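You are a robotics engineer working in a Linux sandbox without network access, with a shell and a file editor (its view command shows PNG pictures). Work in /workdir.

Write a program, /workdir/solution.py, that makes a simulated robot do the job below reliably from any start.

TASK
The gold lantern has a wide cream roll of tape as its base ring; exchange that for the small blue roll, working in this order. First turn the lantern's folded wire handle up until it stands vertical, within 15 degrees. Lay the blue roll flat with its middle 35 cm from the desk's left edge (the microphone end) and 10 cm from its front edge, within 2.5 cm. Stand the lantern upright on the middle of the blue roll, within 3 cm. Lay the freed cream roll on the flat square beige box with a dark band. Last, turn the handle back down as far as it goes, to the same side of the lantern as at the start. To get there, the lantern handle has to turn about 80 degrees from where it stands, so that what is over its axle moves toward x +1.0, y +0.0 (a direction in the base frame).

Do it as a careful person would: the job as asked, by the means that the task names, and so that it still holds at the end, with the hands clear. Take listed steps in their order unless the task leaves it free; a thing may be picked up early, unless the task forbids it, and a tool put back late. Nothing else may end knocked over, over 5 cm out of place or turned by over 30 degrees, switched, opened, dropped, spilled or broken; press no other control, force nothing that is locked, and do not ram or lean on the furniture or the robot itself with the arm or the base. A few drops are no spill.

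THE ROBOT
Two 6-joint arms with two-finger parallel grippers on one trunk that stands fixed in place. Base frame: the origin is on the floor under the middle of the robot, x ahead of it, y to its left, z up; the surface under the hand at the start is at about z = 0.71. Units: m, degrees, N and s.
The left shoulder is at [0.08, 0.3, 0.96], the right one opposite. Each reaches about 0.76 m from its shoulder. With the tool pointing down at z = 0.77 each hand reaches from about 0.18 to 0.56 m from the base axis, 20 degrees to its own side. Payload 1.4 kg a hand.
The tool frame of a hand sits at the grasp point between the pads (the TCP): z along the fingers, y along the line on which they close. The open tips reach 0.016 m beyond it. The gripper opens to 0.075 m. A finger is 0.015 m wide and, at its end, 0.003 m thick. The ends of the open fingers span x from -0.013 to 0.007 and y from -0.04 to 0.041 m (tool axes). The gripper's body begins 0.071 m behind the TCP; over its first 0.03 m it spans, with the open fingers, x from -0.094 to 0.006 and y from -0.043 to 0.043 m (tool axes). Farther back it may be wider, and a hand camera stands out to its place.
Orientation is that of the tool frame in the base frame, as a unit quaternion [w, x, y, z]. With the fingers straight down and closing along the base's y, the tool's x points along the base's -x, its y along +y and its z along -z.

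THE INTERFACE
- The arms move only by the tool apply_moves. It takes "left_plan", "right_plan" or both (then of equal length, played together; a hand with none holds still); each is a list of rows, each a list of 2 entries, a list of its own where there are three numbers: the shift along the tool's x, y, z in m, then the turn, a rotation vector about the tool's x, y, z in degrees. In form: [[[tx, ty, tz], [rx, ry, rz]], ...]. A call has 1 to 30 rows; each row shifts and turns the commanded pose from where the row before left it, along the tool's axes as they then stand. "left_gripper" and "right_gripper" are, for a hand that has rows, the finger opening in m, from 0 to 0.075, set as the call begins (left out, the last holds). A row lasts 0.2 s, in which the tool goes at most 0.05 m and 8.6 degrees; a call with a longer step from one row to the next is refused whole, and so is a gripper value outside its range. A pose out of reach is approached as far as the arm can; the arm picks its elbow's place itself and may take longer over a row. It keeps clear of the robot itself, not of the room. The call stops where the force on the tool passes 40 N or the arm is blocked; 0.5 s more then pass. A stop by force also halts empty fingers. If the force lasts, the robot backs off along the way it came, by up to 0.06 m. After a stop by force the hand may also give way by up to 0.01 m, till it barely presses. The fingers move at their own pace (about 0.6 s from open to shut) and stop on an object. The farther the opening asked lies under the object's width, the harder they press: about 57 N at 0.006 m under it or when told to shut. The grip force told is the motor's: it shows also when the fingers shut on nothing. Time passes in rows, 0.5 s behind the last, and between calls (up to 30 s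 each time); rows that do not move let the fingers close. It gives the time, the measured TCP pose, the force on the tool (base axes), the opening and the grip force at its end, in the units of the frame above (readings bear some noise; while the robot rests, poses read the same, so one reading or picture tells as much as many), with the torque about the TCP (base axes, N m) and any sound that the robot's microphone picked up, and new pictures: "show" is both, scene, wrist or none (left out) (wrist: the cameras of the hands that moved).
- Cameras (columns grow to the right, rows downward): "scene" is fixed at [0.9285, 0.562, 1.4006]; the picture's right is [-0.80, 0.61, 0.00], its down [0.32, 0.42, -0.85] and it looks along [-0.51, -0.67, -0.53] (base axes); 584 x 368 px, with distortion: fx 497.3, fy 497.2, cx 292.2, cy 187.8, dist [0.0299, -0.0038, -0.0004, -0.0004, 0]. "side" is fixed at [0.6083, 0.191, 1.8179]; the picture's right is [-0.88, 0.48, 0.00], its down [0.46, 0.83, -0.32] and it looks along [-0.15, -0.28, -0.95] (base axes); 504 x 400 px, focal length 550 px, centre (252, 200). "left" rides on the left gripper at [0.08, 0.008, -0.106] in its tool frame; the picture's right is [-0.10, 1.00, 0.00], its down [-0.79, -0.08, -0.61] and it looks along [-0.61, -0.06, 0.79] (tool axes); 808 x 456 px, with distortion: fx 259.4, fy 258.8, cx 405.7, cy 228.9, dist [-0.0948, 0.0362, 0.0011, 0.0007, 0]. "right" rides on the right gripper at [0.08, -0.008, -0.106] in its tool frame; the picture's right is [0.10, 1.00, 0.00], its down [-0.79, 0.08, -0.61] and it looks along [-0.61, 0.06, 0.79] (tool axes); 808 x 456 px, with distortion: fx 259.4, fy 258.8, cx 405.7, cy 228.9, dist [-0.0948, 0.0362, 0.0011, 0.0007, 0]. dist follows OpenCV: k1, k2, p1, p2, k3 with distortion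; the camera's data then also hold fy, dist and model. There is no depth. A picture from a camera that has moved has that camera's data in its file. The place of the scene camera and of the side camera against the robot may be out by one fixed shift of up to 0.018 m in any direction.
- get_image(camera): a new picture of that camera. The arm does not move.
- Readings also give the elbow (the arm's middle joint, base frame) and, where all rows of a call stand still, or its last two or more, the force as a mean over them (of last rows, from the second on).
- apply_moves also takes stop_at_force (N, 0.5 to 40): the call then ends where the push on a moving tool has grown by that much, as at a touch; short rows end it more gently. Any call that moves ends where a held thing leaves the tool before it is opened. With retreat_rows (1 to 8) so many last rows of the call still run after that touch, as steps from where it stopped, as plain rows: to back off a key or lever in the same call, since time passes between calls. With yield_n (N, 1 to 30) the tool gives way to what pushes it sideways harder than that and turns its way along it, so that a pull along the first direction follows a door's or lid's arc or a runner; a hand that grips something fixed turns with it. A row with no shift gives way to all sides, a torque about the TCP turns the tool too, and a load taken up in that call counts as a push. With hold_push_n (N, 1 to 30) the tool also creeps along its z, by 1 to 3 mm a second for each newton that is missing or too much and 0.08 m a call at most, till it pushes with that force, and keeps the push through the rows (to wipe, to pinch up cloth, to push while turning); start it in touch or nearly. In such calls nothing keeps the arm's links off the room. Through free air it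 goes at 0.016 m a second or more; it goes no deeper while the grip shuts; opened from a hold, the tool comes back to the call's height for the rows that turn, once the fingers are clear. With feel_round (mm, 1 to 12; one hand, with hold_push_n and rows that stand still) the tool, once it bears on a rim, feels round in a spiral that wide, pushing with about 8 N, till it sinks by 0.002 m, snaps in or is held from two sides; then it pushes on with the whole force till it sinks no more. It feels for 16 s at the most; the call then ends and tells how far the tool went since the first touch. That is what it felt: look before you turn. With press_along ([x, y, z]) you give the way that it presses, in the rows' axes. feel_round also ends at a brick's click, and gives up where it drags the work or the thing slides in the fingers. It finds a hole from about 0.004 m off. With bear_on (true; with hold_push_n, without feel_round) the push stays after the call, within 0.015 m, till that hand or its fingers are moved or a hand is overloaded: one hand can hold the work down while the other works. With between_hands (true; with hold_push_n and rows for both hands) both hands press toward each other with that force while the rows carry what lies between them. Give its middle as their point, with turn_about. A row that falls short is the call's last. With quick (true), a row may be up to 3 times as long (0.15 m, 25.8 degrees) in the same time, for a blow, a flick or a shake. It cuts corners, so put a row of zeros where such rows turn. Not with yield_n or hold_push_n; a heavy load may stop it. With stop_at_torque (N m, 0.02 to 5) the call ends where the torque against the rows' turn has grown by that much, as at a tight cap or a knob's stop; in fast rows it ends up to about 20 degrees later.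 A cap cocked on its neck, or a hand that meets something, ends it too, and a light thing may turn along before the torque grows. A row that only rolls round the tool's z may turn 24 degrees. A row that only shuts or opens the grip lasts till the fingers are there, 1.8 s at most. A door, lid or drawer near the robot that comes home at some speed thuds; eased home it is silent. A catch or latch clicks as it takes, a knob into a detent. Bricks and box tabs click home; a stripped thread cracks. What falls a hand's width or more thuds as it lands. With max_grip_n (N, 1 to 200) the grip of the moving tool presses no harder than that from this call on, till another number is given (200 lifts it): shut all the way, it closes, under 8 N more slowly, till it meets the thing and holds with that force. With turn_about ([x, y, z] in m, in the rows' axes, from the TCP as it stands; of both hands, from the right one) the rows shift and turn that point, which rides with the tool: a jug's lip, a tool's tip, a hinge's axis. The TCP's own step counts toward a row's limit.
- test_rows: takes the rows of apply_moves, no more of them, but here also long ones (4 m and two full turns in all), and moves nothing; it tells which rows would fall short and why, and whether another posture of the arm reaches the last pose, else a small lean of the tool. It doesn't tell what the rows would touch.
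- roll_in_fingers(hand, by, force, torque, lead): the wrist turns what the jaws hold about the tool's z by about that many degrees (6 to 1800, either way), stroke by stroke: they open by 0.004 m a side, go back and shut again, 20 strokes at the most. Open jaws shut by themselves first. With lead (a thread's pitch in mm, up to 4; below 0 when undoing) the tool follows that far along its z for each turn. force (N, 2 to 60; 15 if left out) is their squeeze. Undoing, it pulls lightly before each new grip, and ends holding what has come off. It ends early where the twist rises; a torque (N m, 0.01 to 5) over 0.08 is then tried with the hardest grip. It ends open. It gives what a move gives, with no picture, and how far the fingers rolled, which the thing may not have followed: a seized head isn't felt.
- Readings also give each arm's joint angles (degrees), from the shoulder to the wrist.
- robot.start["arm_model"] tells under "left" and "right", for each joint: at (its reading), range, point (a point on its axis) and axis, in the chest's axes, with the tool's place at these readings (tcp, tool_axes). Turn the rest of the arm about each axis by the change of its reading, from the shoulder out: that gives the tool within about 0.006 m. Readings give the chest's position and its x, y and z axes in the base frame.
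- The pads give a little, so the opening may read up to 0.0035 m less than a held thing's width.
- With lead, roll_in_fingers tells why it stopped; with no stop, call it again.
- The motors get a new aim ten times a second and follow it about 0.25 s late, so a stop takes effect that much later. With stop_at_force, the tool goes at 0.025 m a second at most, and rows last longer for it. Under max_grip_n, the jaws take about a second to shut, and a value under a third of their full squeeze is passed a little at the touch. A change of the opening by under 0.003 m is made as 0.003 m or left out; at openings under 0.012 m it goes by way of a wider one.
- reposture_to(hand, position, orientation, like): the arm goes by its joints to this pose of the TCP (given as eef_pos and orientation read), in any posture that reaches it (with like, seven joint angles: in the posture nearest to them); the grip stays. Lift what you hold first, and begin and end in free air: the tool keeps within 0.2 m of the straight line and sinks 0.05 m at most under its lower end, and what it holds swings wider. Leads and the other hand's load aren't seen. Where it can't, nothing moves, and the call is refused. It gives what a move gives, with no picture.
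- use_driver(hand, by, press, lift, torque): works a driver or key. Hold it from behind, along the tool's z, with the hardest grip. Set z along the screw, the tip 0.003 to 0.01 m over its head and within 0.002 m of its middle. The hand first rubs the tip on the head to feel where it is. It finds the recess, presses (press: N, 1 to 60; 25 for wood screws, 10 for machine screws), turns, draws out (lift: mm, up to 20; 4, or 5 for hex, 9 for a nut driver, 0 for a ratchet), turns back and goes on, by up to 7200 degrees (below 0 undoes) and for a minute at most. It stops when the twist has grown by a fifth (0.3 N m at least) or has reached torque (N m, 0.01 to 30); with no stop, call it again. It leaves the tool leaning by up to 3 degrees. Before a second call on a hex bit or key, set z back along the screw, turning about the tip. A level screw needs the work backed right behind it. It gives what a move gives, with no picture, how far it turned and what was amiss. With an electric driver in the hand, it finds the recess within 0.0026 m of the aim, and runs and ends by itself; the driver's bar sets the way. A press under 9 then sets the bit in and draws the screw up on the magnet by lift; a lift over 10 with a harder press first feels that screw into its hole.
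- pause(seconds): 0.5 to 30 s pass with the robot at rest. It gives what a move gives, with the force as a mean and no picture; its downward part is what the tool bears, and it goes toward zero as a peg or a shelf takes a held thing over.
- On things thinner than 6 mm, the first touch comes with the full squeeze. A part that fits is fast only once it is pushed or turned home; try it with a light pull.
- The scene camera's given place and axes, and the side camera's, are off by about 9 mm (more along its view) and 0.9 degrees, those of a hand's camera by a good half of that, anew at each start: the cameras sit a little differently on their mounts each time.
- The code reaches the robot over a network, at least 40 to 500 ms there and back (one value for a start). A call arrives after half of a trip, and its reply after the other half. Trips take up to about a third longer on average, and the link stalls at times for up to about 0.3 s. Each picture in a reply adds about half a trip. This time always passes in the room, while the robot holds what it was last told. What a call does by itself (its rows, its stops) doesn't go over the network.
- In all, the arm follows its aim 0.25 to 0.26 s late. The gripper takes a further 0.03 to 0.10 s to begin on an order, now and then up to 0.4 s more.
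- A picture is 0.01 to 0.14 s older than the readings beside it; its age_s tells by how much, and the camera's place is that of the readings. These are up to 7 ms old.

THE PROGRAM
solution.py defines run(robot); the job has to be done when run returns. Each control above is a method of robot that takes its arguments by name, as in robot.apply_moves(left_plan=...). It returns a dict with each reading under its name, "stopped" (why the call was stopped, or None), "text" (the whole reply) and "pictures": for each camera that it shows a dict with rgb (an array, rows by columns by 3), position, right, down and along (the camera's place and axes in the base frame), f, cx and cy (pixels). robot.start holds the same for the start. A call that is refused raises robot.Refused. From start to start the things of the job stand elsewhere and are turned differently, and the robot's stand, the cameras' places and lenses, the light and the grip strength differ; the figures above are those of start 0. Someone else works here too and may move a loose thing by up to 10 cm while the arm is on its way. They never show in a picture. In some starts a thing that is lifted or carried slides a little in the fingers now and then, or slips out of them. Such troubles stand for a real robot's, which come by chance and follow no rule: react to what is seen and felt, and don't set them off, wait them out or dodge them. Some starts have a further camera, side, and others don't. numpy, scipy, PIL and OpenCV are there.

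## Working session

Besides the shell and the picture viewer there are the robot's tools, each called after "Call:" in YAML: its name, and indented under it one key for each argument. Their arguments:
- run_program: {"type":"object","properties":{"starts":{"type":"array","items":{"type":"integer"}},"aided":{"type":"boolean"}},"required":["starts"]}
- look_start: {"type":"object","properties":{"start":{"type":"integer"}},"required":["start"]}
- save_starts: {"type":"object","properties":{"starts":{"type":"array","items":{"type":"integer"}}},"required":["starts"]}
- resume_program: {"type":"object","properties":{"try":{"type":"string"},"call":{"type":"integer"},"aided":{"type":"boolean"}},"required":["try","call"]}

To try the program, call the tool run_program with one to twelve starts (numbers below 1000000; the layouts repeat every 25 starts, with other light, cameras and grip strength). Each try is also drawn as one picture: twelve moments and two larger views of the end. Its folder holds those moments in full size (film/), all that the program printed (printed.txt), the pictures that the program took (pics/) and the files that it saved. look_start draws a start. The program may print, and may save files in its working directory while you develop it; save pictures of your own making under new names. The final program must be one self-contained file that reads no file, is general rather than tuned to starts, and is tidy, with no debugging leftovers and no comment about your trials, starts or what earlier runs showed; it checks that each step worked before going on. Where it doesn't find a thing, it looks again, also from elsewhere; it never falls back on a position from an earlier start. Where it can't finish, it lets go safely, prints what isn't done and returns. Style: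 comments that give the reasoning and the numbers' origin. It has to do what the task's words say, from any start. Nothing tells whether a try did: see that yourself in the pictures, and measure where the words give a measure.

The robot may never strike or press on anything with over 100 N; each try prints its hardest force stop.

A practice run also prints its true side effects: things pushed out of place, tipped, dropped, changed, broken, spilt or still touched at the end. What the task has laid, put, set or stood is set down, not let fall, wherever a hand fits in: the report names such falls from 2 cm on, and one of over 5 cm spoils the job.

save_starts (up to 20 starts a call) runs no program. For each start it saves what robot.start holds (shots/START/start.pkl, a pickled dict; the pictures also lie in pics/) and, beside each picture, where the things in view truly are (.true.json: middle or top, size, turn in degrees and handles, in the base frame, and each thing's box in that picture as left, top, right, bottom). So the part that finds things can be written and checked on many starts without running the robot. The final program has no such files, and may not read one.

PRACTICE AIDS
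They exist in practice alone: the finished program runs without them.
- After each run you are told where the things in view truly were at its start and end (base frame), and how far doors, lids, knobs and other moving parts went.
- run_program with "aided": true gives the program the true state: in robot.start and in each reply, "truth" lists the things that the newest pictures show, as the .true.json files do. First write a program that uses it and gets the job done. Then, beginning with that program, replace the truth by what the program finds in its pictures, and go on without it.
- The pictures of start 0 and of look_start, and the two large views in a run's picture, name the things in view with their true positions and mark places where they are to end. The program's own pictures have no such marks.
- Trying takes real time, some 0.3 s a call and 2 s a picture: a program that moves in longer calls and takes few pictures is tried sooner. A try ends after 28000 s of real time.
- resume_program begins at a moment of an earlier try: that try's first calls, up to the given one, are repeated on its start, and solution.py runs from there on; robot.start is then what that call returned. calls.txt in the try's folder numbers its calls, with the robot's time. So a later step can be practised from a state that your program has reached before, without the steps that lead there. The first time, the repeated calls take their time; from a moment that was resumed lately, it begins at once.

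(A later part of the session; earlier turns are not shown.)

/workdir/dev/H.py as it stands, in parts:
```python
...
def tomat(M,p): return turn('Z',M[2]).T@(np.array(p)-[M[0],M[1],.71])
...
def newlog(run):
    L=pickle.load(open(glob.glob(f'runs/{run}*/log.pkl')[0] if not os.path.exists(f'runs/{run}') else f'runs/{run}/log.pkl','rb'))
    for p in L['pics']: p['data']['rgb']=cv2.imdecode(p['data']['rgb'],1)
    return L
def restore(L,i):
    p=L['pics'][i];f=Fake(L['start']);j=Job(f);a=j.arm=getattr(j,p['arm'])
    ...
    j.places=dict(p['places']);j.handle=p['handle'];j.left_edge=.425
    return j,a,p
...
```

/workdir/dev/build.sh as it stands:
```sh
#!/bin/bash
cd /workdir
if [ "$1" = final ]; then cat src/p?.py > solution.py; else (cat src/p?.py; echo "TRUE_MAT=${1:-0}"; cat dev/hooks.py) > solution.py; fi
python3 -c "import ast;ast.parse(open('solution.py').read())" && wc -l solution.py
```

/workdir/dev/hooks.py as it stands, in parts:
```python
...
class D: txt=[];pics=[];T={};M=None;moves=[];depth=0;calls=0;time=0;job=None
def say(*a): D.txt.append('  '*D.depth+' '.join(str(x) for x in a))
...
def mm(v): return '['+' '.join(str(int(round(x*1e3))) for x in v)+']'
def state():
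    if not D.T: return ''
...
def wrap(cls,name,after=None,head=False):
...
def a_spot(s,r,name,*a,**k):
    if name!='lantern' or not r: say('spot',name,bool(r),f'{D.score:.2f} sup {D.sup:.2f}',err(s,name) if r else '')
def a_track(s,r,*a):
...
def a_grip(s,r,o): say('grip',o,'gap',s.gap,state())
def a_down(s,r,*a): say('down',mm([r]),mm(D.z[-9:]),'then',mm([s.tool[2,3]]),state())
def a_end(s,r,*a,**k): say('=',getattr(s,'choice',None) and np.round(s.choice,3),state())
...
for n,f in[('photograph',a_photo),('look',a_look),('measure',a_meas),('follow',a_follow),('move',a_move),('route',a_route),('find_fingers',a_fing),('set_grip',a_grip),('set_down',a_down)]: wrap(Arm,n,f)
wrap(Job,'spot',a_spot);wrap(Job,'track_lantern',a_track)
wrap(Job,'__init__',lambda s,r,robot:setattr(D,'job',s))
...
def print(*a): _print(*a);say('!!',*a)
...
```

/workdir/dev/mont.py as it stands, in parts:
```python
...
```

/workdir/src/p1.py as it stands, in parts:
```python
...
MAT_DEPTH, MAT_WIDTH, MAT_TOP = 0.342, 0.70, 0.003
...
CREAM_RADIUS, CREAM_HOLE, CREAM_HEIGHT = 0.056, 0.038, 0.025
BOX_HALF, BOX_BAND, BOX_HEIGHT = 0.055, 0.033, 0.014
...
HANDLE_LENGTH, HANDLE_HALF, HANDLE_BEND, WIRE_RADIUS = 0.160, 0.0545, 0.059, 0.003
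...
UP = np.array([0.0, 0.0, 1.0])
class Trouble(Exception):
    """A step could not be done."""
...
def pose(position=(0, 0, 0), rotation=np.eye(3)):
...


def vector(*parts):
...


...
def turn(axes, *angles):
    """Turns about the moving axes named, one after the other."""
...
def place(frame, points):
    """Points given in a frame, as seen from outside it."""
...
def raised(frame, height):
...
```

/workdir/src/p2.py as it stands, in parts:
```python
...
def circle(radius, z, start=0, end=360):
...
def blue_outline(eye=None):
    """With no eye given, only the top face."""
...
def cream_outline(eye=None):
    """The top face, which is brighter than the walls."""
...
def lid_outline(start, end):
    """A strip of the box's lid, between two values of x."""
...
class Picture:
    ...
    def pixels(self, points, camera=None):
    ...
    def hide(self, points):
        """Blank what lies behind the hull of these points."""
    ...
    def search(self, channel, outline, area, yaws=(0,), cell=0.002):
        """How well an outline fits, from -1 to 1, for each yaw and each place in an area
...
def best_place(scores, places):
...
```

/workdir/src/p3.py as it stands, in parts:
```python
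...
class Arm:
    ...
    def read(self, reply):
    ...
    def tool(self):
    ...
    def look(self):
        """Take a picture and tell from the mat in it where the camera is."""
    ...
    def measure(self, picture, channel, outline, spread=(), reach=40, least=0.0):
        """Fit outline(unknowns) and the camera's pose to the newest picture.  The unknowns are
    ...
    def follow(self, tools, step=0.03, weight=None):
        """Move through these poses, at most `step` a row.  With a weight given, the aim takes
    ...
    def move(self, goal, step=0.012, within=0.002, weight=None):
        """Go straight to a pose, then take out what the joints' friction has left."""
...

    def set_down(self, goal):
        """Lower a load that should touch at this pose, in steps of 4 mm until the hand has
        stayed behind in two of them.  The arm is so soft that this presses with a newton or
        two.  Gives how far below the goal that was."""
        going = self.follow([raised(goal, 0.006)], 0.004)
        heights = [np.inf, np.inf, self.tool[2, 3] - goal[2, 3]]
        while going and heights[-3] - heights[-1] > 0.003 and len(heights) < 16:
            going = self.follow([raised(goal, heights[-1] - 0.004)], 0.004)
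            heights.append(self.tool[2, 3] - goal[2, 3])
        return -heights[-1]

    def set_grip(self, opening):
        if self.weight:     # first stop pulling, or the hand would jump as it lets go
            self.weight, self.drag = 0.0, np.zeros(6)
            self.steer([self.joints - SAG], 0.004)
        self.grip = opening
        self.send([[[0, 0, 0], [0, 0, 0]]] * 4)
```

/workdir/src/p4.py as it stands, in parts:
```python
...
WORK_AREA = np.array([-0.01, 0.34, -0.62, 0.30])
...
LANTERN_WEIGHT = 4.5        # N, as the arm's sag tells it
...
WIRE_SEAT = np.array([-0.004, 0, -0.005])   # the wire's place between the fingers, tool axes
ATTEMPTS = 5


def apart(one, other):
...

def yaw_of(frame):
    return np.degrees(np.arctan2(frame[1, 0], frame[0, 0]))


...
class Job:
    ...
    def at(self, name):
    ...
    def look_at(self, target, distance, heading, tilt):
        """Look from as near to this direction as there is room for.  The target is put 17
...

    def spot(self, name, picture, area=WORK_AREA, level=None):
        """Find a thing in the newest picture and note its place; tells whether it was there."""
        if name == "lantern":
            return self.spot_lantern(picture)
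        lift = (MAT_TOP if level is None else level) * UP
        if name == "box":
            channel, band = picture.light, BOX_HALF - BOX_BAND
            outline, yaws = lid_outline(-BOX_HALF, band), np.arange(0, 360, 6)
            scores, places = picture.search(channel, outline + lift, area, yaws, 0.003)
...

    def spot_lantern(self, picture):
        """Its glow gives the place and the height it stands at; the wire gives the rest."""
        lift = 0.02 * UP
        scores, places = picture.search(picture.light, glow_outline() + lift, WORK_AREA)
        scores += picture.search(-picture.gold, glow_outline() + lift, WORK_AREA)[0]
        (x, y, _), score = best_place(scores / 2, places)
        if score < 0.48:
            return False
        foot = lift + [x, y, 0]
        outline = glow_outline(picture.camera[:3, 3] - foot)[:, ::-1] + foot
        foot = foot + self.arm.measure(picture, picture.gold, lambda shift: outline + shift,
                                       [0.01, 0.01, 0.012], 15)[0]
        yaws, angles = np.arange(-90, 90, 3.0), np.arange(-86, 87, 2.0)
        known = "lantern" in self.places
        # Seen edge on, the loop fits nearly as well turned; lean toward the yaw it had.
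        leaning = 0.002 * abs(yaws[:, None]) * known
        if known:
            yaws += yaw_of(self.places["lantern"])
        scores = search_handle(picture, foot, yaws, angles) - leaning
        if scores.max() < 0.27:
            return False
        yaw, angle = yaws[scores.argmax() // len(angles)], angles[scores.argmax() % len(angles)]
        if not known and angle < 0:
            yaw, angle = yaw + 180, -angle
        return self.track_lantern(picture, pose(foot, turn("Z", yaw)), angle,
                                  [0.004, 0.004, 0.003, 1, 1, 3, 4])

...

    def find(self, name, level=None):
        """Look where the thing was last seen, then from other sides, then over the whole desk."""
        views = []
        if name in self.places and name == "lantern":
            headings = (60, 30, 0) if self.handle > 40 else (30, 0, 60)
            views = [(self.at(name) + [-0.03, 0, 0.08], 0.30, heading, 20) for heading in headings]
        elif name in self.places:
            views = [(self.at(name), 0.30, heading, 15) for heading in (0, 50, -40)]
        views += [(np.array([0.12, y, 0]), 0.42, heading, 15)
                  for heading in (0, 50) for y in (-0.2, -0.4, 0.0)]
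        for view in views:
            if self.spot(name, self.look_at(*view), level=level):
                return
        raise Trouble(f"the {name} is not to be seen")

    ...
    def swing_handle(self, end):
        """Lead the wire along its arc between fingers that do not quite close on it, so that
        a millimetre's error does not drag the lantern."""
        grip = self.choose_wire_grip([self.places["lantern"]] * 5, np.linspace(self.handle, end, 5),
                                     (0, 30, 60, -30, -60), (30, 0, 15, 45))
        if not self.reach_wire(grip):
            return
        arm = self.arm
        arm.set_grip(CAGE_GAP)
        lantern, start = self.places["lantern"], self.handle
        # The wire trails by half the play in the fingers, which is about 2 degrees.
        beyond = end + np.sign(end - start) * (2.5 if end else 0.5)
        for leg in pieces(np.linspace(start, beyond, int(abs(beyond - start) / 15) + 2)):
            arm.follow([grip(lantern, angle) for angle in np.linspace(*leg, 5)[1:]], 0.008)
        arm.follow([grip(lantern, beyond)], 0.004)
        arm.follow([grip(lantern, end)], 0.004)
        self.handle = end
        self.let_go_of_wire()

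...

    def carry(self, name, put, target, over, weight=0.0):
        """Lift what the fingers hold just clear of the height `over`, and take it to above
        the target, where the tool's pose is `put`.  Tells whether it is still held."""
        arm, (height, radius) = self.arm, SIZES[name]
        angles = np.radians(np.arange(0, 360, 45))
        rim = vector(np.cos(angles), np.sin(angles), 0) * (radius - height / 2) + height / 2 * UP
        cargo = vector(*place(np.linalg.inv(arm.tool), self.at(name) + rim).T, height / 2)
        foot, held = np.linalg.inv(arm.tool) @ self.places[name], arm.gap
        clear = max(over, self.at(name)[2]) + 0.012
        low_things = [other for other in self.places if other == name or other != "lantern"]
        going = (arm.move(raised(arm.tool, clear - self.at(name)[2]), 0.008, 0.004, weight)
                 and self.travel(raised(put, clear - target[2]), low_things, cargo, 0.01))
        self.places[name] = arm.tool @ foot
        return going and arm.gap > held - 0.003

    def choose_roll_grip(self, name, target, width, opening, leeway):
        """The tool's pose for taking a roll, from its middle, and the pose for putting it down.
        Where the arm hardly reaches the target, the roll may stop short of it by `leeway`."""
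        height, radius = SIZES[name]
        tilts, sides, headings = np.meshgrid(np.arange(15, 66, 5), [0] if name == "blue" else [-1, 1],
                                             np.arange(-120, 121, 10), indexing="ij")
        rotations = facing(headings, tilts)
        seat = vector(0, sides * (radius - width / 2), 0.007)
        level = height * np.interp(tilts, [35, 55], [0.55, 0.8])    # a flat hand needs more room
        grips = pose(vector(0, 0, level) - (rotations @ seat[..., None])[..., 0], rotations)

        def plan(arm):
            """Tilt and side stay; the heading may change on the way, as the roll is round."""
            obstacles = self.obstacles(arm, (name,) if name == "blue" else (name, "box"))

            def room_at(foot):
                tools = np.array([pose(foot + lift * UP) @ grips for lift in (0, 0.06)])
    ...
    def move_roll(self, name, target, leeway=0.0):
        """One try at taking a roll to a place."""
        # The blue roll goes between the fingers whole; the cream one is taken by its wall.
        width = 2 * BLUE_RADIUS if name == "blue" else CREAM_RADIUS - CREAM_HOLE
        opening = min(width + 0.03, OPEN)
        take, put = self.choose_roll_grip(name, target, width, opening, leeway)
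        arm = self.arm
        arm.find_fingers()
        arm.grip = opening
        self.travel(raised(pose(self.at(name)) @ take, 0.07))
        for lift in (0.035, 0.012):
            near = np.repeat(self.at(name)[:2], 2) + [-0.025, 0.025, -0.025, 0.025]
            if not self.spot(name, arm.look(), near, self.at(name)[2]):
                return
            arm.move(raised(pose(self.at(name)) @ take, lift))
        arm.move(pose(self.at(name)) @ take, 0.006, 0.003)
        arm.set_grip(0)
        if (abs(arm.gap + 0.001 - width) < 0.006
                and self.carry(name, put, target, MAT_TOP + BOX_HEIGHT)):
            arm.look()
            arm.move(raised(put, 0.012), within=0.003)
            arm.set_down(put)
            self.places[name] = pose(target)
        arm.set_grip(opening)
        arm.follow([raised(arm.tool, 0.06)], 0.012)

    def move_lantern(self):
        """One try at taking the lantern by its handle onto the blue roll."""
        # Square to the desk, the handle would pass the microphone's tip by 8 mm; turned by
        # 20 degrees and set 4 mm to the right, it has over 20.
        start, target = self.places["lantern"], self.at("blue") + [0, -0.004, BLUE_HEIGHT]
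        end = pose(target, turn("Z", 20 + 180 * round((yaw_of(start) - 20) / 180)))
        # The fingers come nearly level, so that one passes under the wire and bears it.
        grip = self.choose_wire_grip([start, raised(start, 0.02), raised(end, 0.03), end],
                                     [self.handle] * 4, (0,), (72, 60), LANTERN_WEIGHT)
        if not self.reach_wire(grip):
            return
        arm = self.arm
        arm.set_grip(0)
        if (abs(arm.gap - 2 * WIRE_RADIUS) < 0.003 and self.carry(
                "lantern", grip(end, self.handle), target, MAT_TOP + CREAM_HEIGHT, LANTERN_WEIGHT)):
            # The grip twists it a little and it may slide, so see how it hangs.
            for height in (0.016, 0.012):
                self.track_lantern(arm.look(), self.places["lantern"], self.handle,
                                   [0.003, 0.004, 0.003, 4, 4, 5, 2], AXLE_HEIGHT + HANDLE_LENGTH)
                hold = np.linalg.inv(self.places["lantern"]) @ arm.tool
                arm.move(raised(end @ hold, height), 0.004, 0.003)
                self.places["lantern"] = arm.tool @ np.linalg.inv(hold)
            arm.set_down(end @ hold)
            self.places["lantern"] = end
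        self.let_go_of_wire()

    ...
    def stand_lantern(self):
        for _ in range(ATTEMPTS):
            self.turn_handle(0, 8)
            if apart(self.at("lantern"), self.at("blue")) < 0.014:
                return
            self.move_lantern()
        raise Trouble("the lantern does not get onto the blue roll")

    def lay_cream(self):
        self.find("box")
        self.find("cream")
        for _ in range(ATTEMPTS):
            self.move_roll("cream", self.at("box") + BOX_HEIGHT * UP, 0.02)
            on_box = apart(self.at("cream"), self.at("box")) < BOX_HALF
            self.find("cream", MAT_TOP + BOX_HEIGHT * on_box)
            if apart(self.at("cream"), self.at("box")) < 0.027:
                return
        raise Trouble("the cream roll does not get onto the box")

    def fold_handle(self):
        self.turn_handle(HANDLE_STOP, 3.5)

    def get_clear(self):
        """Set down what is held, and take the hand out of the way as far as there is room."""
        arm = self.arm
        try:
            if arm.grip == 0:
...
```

View /workdir/pics/v.png

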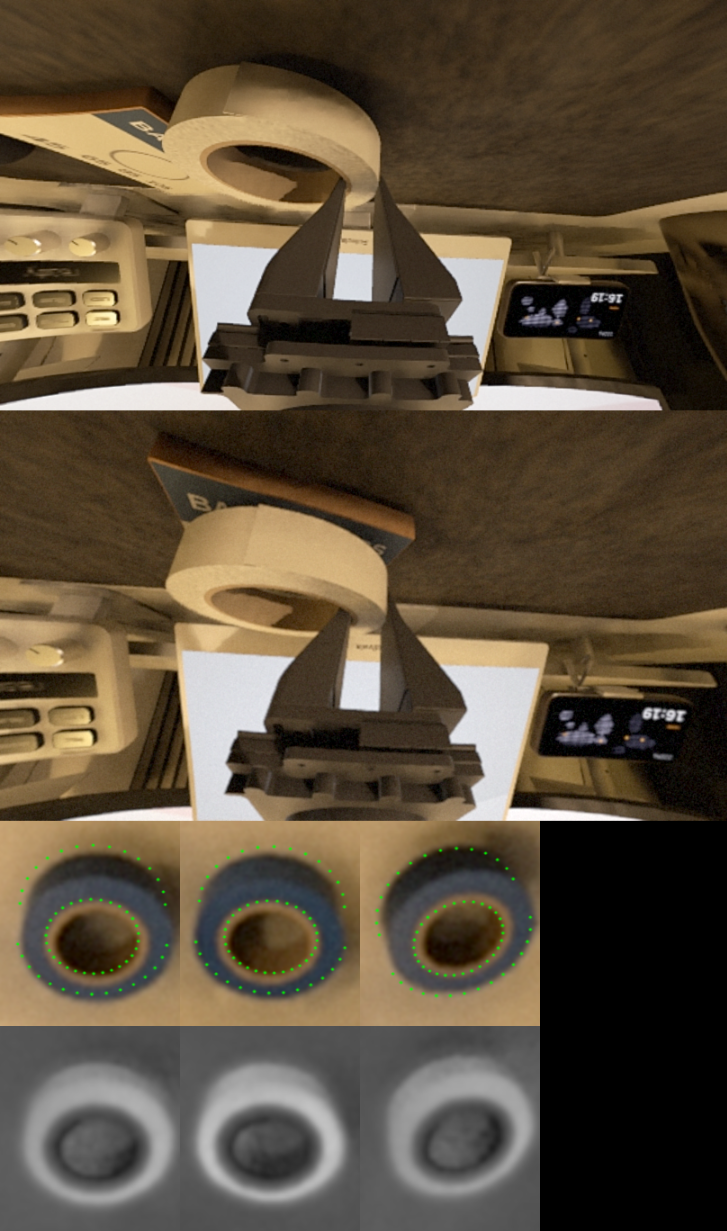

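```bash
cd /workdir && cat > dev/t27.py <<'EOF'
from H import *
def boxs(picture,area):
    lift=MAT_TOP*UP;band=BOX_HALF-BOX_BAND;yaws=np.arange(0,360,6)
    s,places=picture.search(picture.light,lid_outline(-BOX_HALF,band)+lift,area,yaws,.003)
    return .6*s+.4*picture.search(picture.blue,lid_outline(band,BOX_HALF)+lift,area,yaws,.003)[0],places
for d in sorted(glob.glob('runs/01[134]*/log.pkl')):
    L=newlog(d.split('/')[1])
    for i,p in enumerate(L['pics']):
        if p['stack'][-4:-2]==['find','look_at'] and 'masking tape' in p['T']:
            T=p['T'];cr=tomat(L['M'],T['masking tape']['centre'])-[0,0,.0125];bo=tomat(L['M'],T['sealed box of bass strings']['centre'])
            if 'cream' not in p['places'] or apart(p['places']['cream'][:3,3],bo)>.12 or p['places']['cream'][2,3]<.01: continue
            j,a,p=restore(L,i);pic=a.look()
            if np.linalg.norm(pic.pixels(cr[None])[0]-[404,150])>90: continue
            s,places=pic.search(pic.light,cream_outline()+.01*UP,WORK_AREA);(x,y,_),sc=best_place(s,places)
            foot=np.array([x,y,.01]);ch,sup=a.measure(pic,pic.light,lambda c:cream_outline()+foot+c,[.01,.01,.01],15,least=9)
            ang=np.radians(np.arange(0,360,20));ring=vector(np.cos(ang),np.sin(ang),0)*(CREAM_RADIUS+.002)
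            s0,places=boxs(pic,WORK_AREA)
            pic.hide(np.vstack([ring,ring+.025*UP])+foot+ch)
            s,places=boxs(pic,WORK_AREA);pl,sb=best_place(s,places);far=np.linalg.norm(places[...,:2]-bo[:2],axis=-1)>.03
            print(d[5:17],i,'cream',round(sc,2),((foot+ch-cr)*1e3).round(),round(sup.mean(),2),'box',((pl[:2]-bo[:2])*1e3).round(),round(sb,2),'false',s[far].max().round(2),'| unhidden',s0[~far].max().round(2),s0[far].max().round(2))
EOF
python3 dev/t27.py; for n in blue cream box; do echo $n; cat runs/01[134]*/log.txt | grep "spot $n" | awk '{print $4"/"$6}' | sort | tr '\n' ' ' | cut -c1-420; echo; done
```

```text
blue
0.14/0.31 0.14/0.63 0.47/0.36 0.50/0.30 0.52/0.30 0.53/0.39 0.54/0.29 0.54/0.37 0.55/0.29 0.55/0.34 0.55/0.38 0.55/0.39 0.55/0.40 0.55/0.43 0.56/0.44 0.57/0.32 0.57/0.36 0.57/0.37 0.57/0.46 0.57/0.46 0.58/0.30 0.58/0.31 0.58/0.35 0.58/0.37 0.58/0.42 0.58/0.46 0.59/0.34 0.59/0.35 0.59/0.40 0.59/0.42 0.59/0.44 0.60/0.27 0.60/0.35 0.60/0.37 0.60/0.37 0.61/0.29 0.61/0.44 0.62/0.32 0.62/0.35 0.62/0.37 0.62/0.43 0.62/0.43 

cream
0.75/0.54 0.75/0.54 0.75/0.56 0.76/0.47 0.76/0.58 0.76/0.61 0.77/0.42 0.77/0.43 0.77/0.54 0.78/0.21 0.78/0.35 0.78/0.46 0.78/0.58 0.78/0.59 0.78/0.63 0.79/0.31 0.79/0.38 0.79/0.44 0.79/0.49 0.80/0.38 0.80/0.38 0.80/0.65 0.81/0.34 0.81/0.37 0.81/0.46 0.81/0.46 0.81/0.47 0.81/0.58 0.82/0.35 0.82/0.41 0.82/0.43 0.83/0.21 0.83/0.27 0.83/0.44 0.83/0.44 0.83/0.51 0.84/0.57 0.84/0.58 0.84/0.59 0.84/0.60 0.85/0.40 0.85/0.42 

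box
0.47/0.29 0.48/0.29 0.57/0.64 0.60/0.64 0.64/0.79 0.66/0.63 0.69/0.71 0.69/0.85 0.70/0.57 0.70/0.60 0.70/0.62 0.72/0.64 0.72/0.76 0.72/0.84 0.73/0.52 0.73/0.84 0.74/0.50 0.74/0.84 0.75/0.75 0.75/0.83 0.75/0.83 0.76/0.42 0.76/0.57 0.76/0.59 0.76/0.71 0.77/0.48 0.77/0.86 0.78/0.44 0.78/0.74 0.79/0.46 0.79/0.72 0.79/0.87 0.80/0.63 0.81/0.32 0.81/0.66 0.83/0.53 
```

```bash
cd /workdir && sed -i "s/if p\['stack'\]\[-4:-2\]==\['find','look_at'\] and/if 'lay_cream' in p['stack'] and 'find' in p['stack'] and/" dev/t27.py && python3 dev/t27.py
```

```text
011_start1/l 33 cream 0.64 [-3. -2.  3.] 0.5 box [ -31. -242.] 0.43 false 0.43 | unhidden 0.35 0.43
011_start17/ 34 cream 0.64 [-4. -0.  5.] 0.54 box [  55. -331.] 0.44 false 0.44 | unhidden 0.26 0.44
011_start2/l 32 cream 0.66 [-2. -2.  4.] 0.55 box [ -19. -295.] 0.4 false 0.4 | unhidden 0.27 0.4
013_start4/l 27 cream 0.63 [-4. -2.  3.] 0.54 box [ -30. -216.] 0.35 false 0.35 | unhidden 0.27 0.35
013_start6/l 27 cream 0.61 [-3. -2.  3.] 0.59 box [ -39. -239.] 0.36 false 0.36 | unhidden 0.27 0.36
013_start7/l 27 cream 0.67 [-3. -0.  5.] 0.53 box [-11. 294.] 0.27 false 0.27 | unhidden 0.3 0.28
013_start8/l 31 cream 0.55 [-4.  1.  2.] 0.53 box [-43. 237.] 0.27 false 0.27 | unhidden 0.3 0.35
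014_start11/ 25 cream 0.7 [-5. -1.  6.] 0.4 box [   0. -295.] 0.43 false 0.43 | unhidden 0.31 0.43
014_start12/ 24 cream 0.69 [-3. -1.  5.] 0.34 box [ -51. -222.] 0.39 false 0.39 | unhidden 0.26 0.39
014_start14/ 23 cream 0.89 [-2. -1.  4.] 0.52 box [-1. -2.] 0.54 false 0.44 | unhidden 0.58 0.44
014_start16/ 23 cream 0.61 [-3. -2.  4.] 0.45 box [  -9. -282.] 0.39 false 0.39 | unhidden 0.36 0.39
014_start18/ 25 cream 0.66 [-2. -1.  3.] 0.58 box [ -53. -202.] 0.34 false 0.34 | unhidden 0.25 0.34
014_start19/ 26 cream 0.68 [-2. -2.  4.] 0.48 box [ 95. 497.] 0.27 false 0.27 | unhidden 0.24 0.28
014_start20/ 23 cream 0.65 [-2. -2.  4.] 0.42 box [ 78. 543.] 0.3 false 0.3 | unhidden 0.26 0.32
014_start9/l 23 cream 0.63 [-2. -2.  4.] 0.51 box [ -15. -261.] 0.41 false 0.41 | unhidden 0.42 0.41
```

```bash
cd /workdir && cat > dev/t28.py <<'EOF'
from H import *
rng=np.random.default_rng(0)
def boxs(picture,area):
    lift=MAT_TOP*UP;band=BOX_HALF-BOX_BAND;yaws=np.arange(0,360,6)
    s,places=picture.search(picture.light,lid_outline(-BOX_HALF,band)+lift,area,yaws,.003)
    return .6*s+.4*picture.search(picture.blue,lid_outline(band,BOX_HALF)+lift,area,yaws,.003)[0],places
ang=np.radians(np.arange(0,360,20));ring=vector(np.cos(ang),np.sin(ang),0)*(CREAM_RADIUS+.002)
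for d in sorted(glob.glob('runs/01[34]*/log.pkl')):
    L=newlog(d.split('/')[1])
    i=[i for i,p in enumerate(L['pics']) if 'lay_cream' in p['stack'] and 'find' in p['stack']][0];out=[]
    for off in(0,.025,.04,.055,.07):
        j,a,p=restore(L,i);pic=a.look();bo=tomat(L['M'],p['T']['sealed box of bass strings']['centre'])*[1,1,0]
        t=rng.uniform(0,7);cr=bo+[off*np.cos(t),off*np.sin(t),.017]
        pic.hide(np.vstack([ring,ring+.025*UP])+cr)
        s,places=boxs(pic,np.repeat(cr[:2],2)+[-.11,.11,-.11,.11]);far=np.linalg.norm(places[...,:2]-bo[:2],axis=-1)>.015
        mid=np.linalg.norm(places[...,:2]-cr[:2],axis=-1)<.012
        out.append(f'{s[~far].max():.2f}/{s[far].max():.2f}/{s[mid].max():.2f}')
    print(d[5:17],out)
EOF
python3 dev/t28.py
```

```text
013_start4/l ['0.20/0.27/0.20', '0.24/0.30/0.11', '0.45/0.36/0.18', '0.53/0.35/0.08', '0.50/0.34/0.07']
013_start6/l ['0.20/0.26/0.20', '0.18/0.25/0.10', '0.40/0.34/0.16', '0.31/0.27/0.06', '0.50/0.34/0.07']
013_start7/l ['0.14/0.19/0.14', '0.28/0.23/0.10', '0.38/0.22/0.10', '0.46/0.29/0.10', '0.60/0.37/0.06']
013_start8/l ['0.18/0.24/0.17', '0.33/0.25/0.15', '0.22/0.31/0.06', '0.46/0.35/0.10', '0.35/0.26/0.14']
014_start11/ ['0.12/0.20/0.12', '0.30/0.25/0.15', '0.33/0.32/0.14', '0.49/0.34/0.08', '0.53/0.39/0.06']
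014_start12/ ['0.13/0.16/0.13', '0.32/0.23/0.13', '0.37/0.27/0.10', '0.43/0.28/0.07', '0.49/0.32/0.09']
014_start14/ ['0.11/0.16/0.11', '0.18/0.18/0.06', '0.34/0.27/0.09', '0.52/0.32/0.08', '0.48/0.36/0.06']
014_start16/ ['0.15/0.21/0.15', '0.14/0.16/0.05', '0.32/0.29/0.10', '0.40/0.29/0.06', '0.52/0.31/0.05']
014_start18/ ['0.13/0.18/0.13', '0.19/0.16/0.07', '0.26/0.25/0.06', '0.41/0.31/0.06', '0.44/0.30/0.05']
014_start19/ ['0.13/0.18/0.13', '0.26/0.23/0.10', '0.30/0.27/0.07', '0.37/0.25/0.10', '0.51/0.34/0.05']
014_start20/ ['0.13/0.15/0.13', '0.25/0.21/0.07', '0.42/0.30/0.19', '0.52/0.32/0.10', '0.42/0.34/0.06']
014_start9/l ['0.18/0.26/0.18', '0.11/0.18/0.04', '0.38/0.37/0.08', '0.42/0.30/0.09', '0.48/0.38/0.08']
```

```bash
cd /workdir && python3 - <<'EOF'
def sub(path, old, new):
    s=open(path).read(); assert s.count(old)==1,(path,old,s.count(old)); open(path,'w').write(s.replace(old,new))
def block(path,start,end,new):
    s=open(path).read();a=s.index(start);b=s.index(end,a);open(path,'w').write(s[:a]+new+s[b:])
p='src/p3.py'
block(p,"    def set_down(","    def set_grip(",'''    def set_down(self, goal):
        """Lower a load that should touch at this pose, in steps of 4 mm until the hand stays
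        behind.  The arm is so soft that each such step presses with about a newton."""
        heights = [np.inf, np.inf, np.inf, self.tool[2, 3] - goal[2, 3]]
        while len(heights) < 20 and self.follow([raised(goal, heights[-1] - 0.004)], 0.004):
            heights.append(self.tool[2, 3] - goal[2, 3])
            steps = 2 if heights[-1] < 0.006 else 3     # early on, it may just be friction
            if heights[-1 - steps] - heights[-1] < 0.003:
                break

''')
p='src/p4.py'
sub(p,'''def yaw_of(''','''def around(point, reach):
    return np.repeat(point[:2], 2) + reach * np.array([-1, 1, -1, 1])


def yaw_of(''')
block(p,"    def spot(self","    def spot_lantern(",'''    def spot(self, name, picture):
        """Find a thing in the newest picture and note its place; tells whether it was there."""
        if name == "lantern":
            return self.spot_lantern(picture)
        return self.spot_box(picture) if name == "box" else self.spot_roll(name, picture)

    def spot_roll(self, name, picture, foot=None):
        """With a foot given, only near that place.  A roll scores over 0.5, other things
        under 0.35."""
        channel, outline = ((picture.blue, blue_outline()) if name == "blue"
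                            else (picture.light, cream_outline()))
        area, z = (WORK_AREA, 0.008) if foot is None else (around(foot, 0.025), foot[2])
        (x, y, _), score = best_place(*picture.search(channel, outline + z * UP, area))
        if score < 0.42:
            return False
        if foot is None and name == "cream":
            # Its size in the picture tells whether it lies on the box; blur adds 4 mm.
            change, _ = self.arm.measure(picture, channel, lambda c: outline + [x, y, z] + c,
                                         [0.01] * 3, 15, least=np.inf)
            z = MAT_TOP + BOX_HEIGHT * (z + change[2] - 0.004 > MAT_TOP + 0.6 * BOX_HEIGHT)
        elif foot is None:
            on_box = "box" in self.places and apart(self.at("box"), [x, y, 0]) < BOX_HALF
            z = MAT_TOP * (y < 0) + BOX_HEIGHT * on_box
        foot = np.array([x, y, z])
        if name == "blue":
            outline = blue_outline(picture.camera[:3, 3] - foot)
        change, _ = self.arm.measure(picture, channel, lambda c: outline + foot + [*c, 0],
                                     [0.01, 0.01], 15, least=0.2)
        self.places[name] = pose(foot + [*change, 0])
        return True

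    def spot_box(self, picture, area=WORK_AREA, least=0.5):
        """The beige part of its lid is bright, and the band beside it is bluish.  It scores
        0.55 to 0.8, the trackball up to 0.44."""
        lift, band, yaws = MAT_TOP * UP, BOX_HALF - BOX_BAND, np.arange(0, 360, 6)
        lid = lid_outline(-BOX_HALF, band)
        scores, places = picture.search(picture.light, lid + lift, area, yaws, 0.003)
        banded, _ = picture.search(picture.blue, lid_outline(band, BOX_HALF) + lift, area, yaws, 0.003)
        (x, y, yaw), score = best_place(0.6 * scores + 0.4 * banded, places)
        if score < least:
            return False

        def frame(change):
            return pose(lift + [x + change[0], y + change[1], 0], turn("Z", yaw + change[2]))

        change, _ = self.arm.measure(picture, picture.light, lambda c: place(frame(c), lid),
                                     [0.01, 0.01, 3], 15, least=0.2)
        self.places["box"] = frame(change)
        return True

''')
sub(p,"def find(self, name, level=None):","def find(self, name):")
sub(p,"self.look_at(*view), level=level)","self.look_at(*view))")
sub(p,'''    def carry(self, name, put, target, over, weight=0.0):
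        """Lift what the fingers hold just clear of the height `over`, and take it to above
        the target, where the tool's pose is `put`.  Tells whether it is still held."""''',
'''    def carry(self, name, put, target, weight=0.0):
        """Lift what the fingers hold to the carrying height, and take it to above the target,
        where the tool's pose is `put`.  Tells whether it is still held."""''')
sub(p,"        clear = max(over, self.at(name)[2]) + 0.012\n","")
sub(p,"raised(arm.tool, clear - self.at(name)[2])","raised(arm.tool, CARRY_HEIGHT - self.at(name)[2])")
sub(p,"raised(put, clear - target[2])","raised(put, CARRY_HEIGHT - target[2])")
sub(p,"ATTEMPTS = 5\n","""# A load's foot goes this high: the lantern clears the cream roll, a roll clears the box even
# if it has slid down to the fingertips, and nothing that slips out falls far.
CARRY_HEIGHT = 0.042
ATTEMPTS = 5
""")
block(p,"        for lift in (0.035, 0.012):","        arm.set_grip(opening)",'''        for lift in (0.035, 0.012):     # look again on the way in, in case it has been moved
            if not self.spot_roll(name, arm.look(), self.at(name)):
                arm.follow([raised(arm.tool, 0.04)], 0.012)
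                return
            arm.move(raised(pose(self.at(name)) @ take, lift))
        arm.move(pose(self.at(name)) @ take, 0.006, 0.003)
        arm.set_grip(0)
        if abs(arm.gap - width) < 0.006 and self.carry(name, put, target):
            arm.look()
            arm.move(raised(put, 0.024), within=0.003)
            arm.set_down(put)
            self.places[name] = pose(target)
''')
sub(p,'''        if (abs(arm.gap - 2 * WIRE_RADIUS) < 0.003 and self.carry(
                "lantern", grip(end, self.handle), target, MAT_TOP + CREAM_HEIGHT, LANTERN_WEIGHT)):''',
'''        if (abs(arm.gap - 2 * WIRE_RADIUS) < 0.003
                and self.carry("lantern", grip(end, self.handle), target, LANTERN_WEIGHT)):''')
sub(p,"[35, 55], [0.55, 0.8]","[35, 55], [0.5, 0.8]")
sub(p,"(2.5 if end else 0.5)","(1.7 if end else 0.0)")
sub(p,"self.at(\"blue\")) < 0.014:","self.at(\"blue\")) < 0.016:")
block(p,"    def lay_cream(","    def fold_handle(",'''    def lay_cream(self):
        for _ in range(ATTEMPTS):
            self.find("cream")
            foot, seen = self.at("cream"), False
            if "box" in self.places and apart(foot, self.at("box")) < 0.1:
                # Should the box have been moved, enough of it shows from under the roll.
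                picture = self.arm.picture
                picture.hide(foot + np.vstack([circle(CREAM_RADIUS + 0.002, z)[:, 0]
                                               for z in (0, CREAM_HEIGHT)]))
                seen = self.spot_box(picture, around(foot, 0.11), 0.34)
                if foot[2] > MAT_TOP and apart(foot, self.at("box")) < 0.027:
                    return
            if not seen and foot[2] == MAT_TOP:
                self.find("box")
            self.move_roll("cream", self.at("box") + BOX_HEIGHT * UP, 0.02)
        raise Trouble("the cream roll does not get onto the box")

''')
p='dev/hooks.py'
sub(p,"wrap(Job,'spot',a_spot);","wrap(Job,'spot_roll',a_spot);wrap(Job,'spot_box',lambda s,r,*a:a_spot(s,r,'box'));wrap(Job,'spot_lantern',lambda s,r,*a:a_spot(s,r,'lantern'));")
sub(p,"say('down',mm([r]),mm(D.z[-9:]),'then',mm([s.tool[2,3]]),state())","say('down',mm(D.z[-10:]),'goal',mm([a[0][2,3]]),state())")
sub(p,"f'{D.score:.2f} sup {D.sup:.2f}'","f'{D.score:.2f} sup {D.sup:.2f}'+(f' wire {D.hscore:.2f}' if name=='lantern' else '')")
EOF
dev/build.sh 0; grep -h "^  lantern" runs/01[134]*/log.txt >/dev/null; for f in runs/01[134]*/log.txt; do grep -A4 "^>find lantern" $f | grep "^  lantern"; done | sed 's/.*err\[\([^]]*\)\].*/\1/' | awk '{x+=$1;y+=$2;z+=$3;xx+=$1*$1;yy+=$2*$2;zz+=$3*$3;n++; if($3<mn)mn=$3; if($3>mx)mx=$3} END{print n,x/n,y/n,z/n,sqrt(xx/n),sqrt(yy/n),sqrt(zz/n),mn,mx}'
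```

```text
1369 solution.py
104 2.80769 2 -1.92308 4.0096 2.7596 3.29918 -8 7
```

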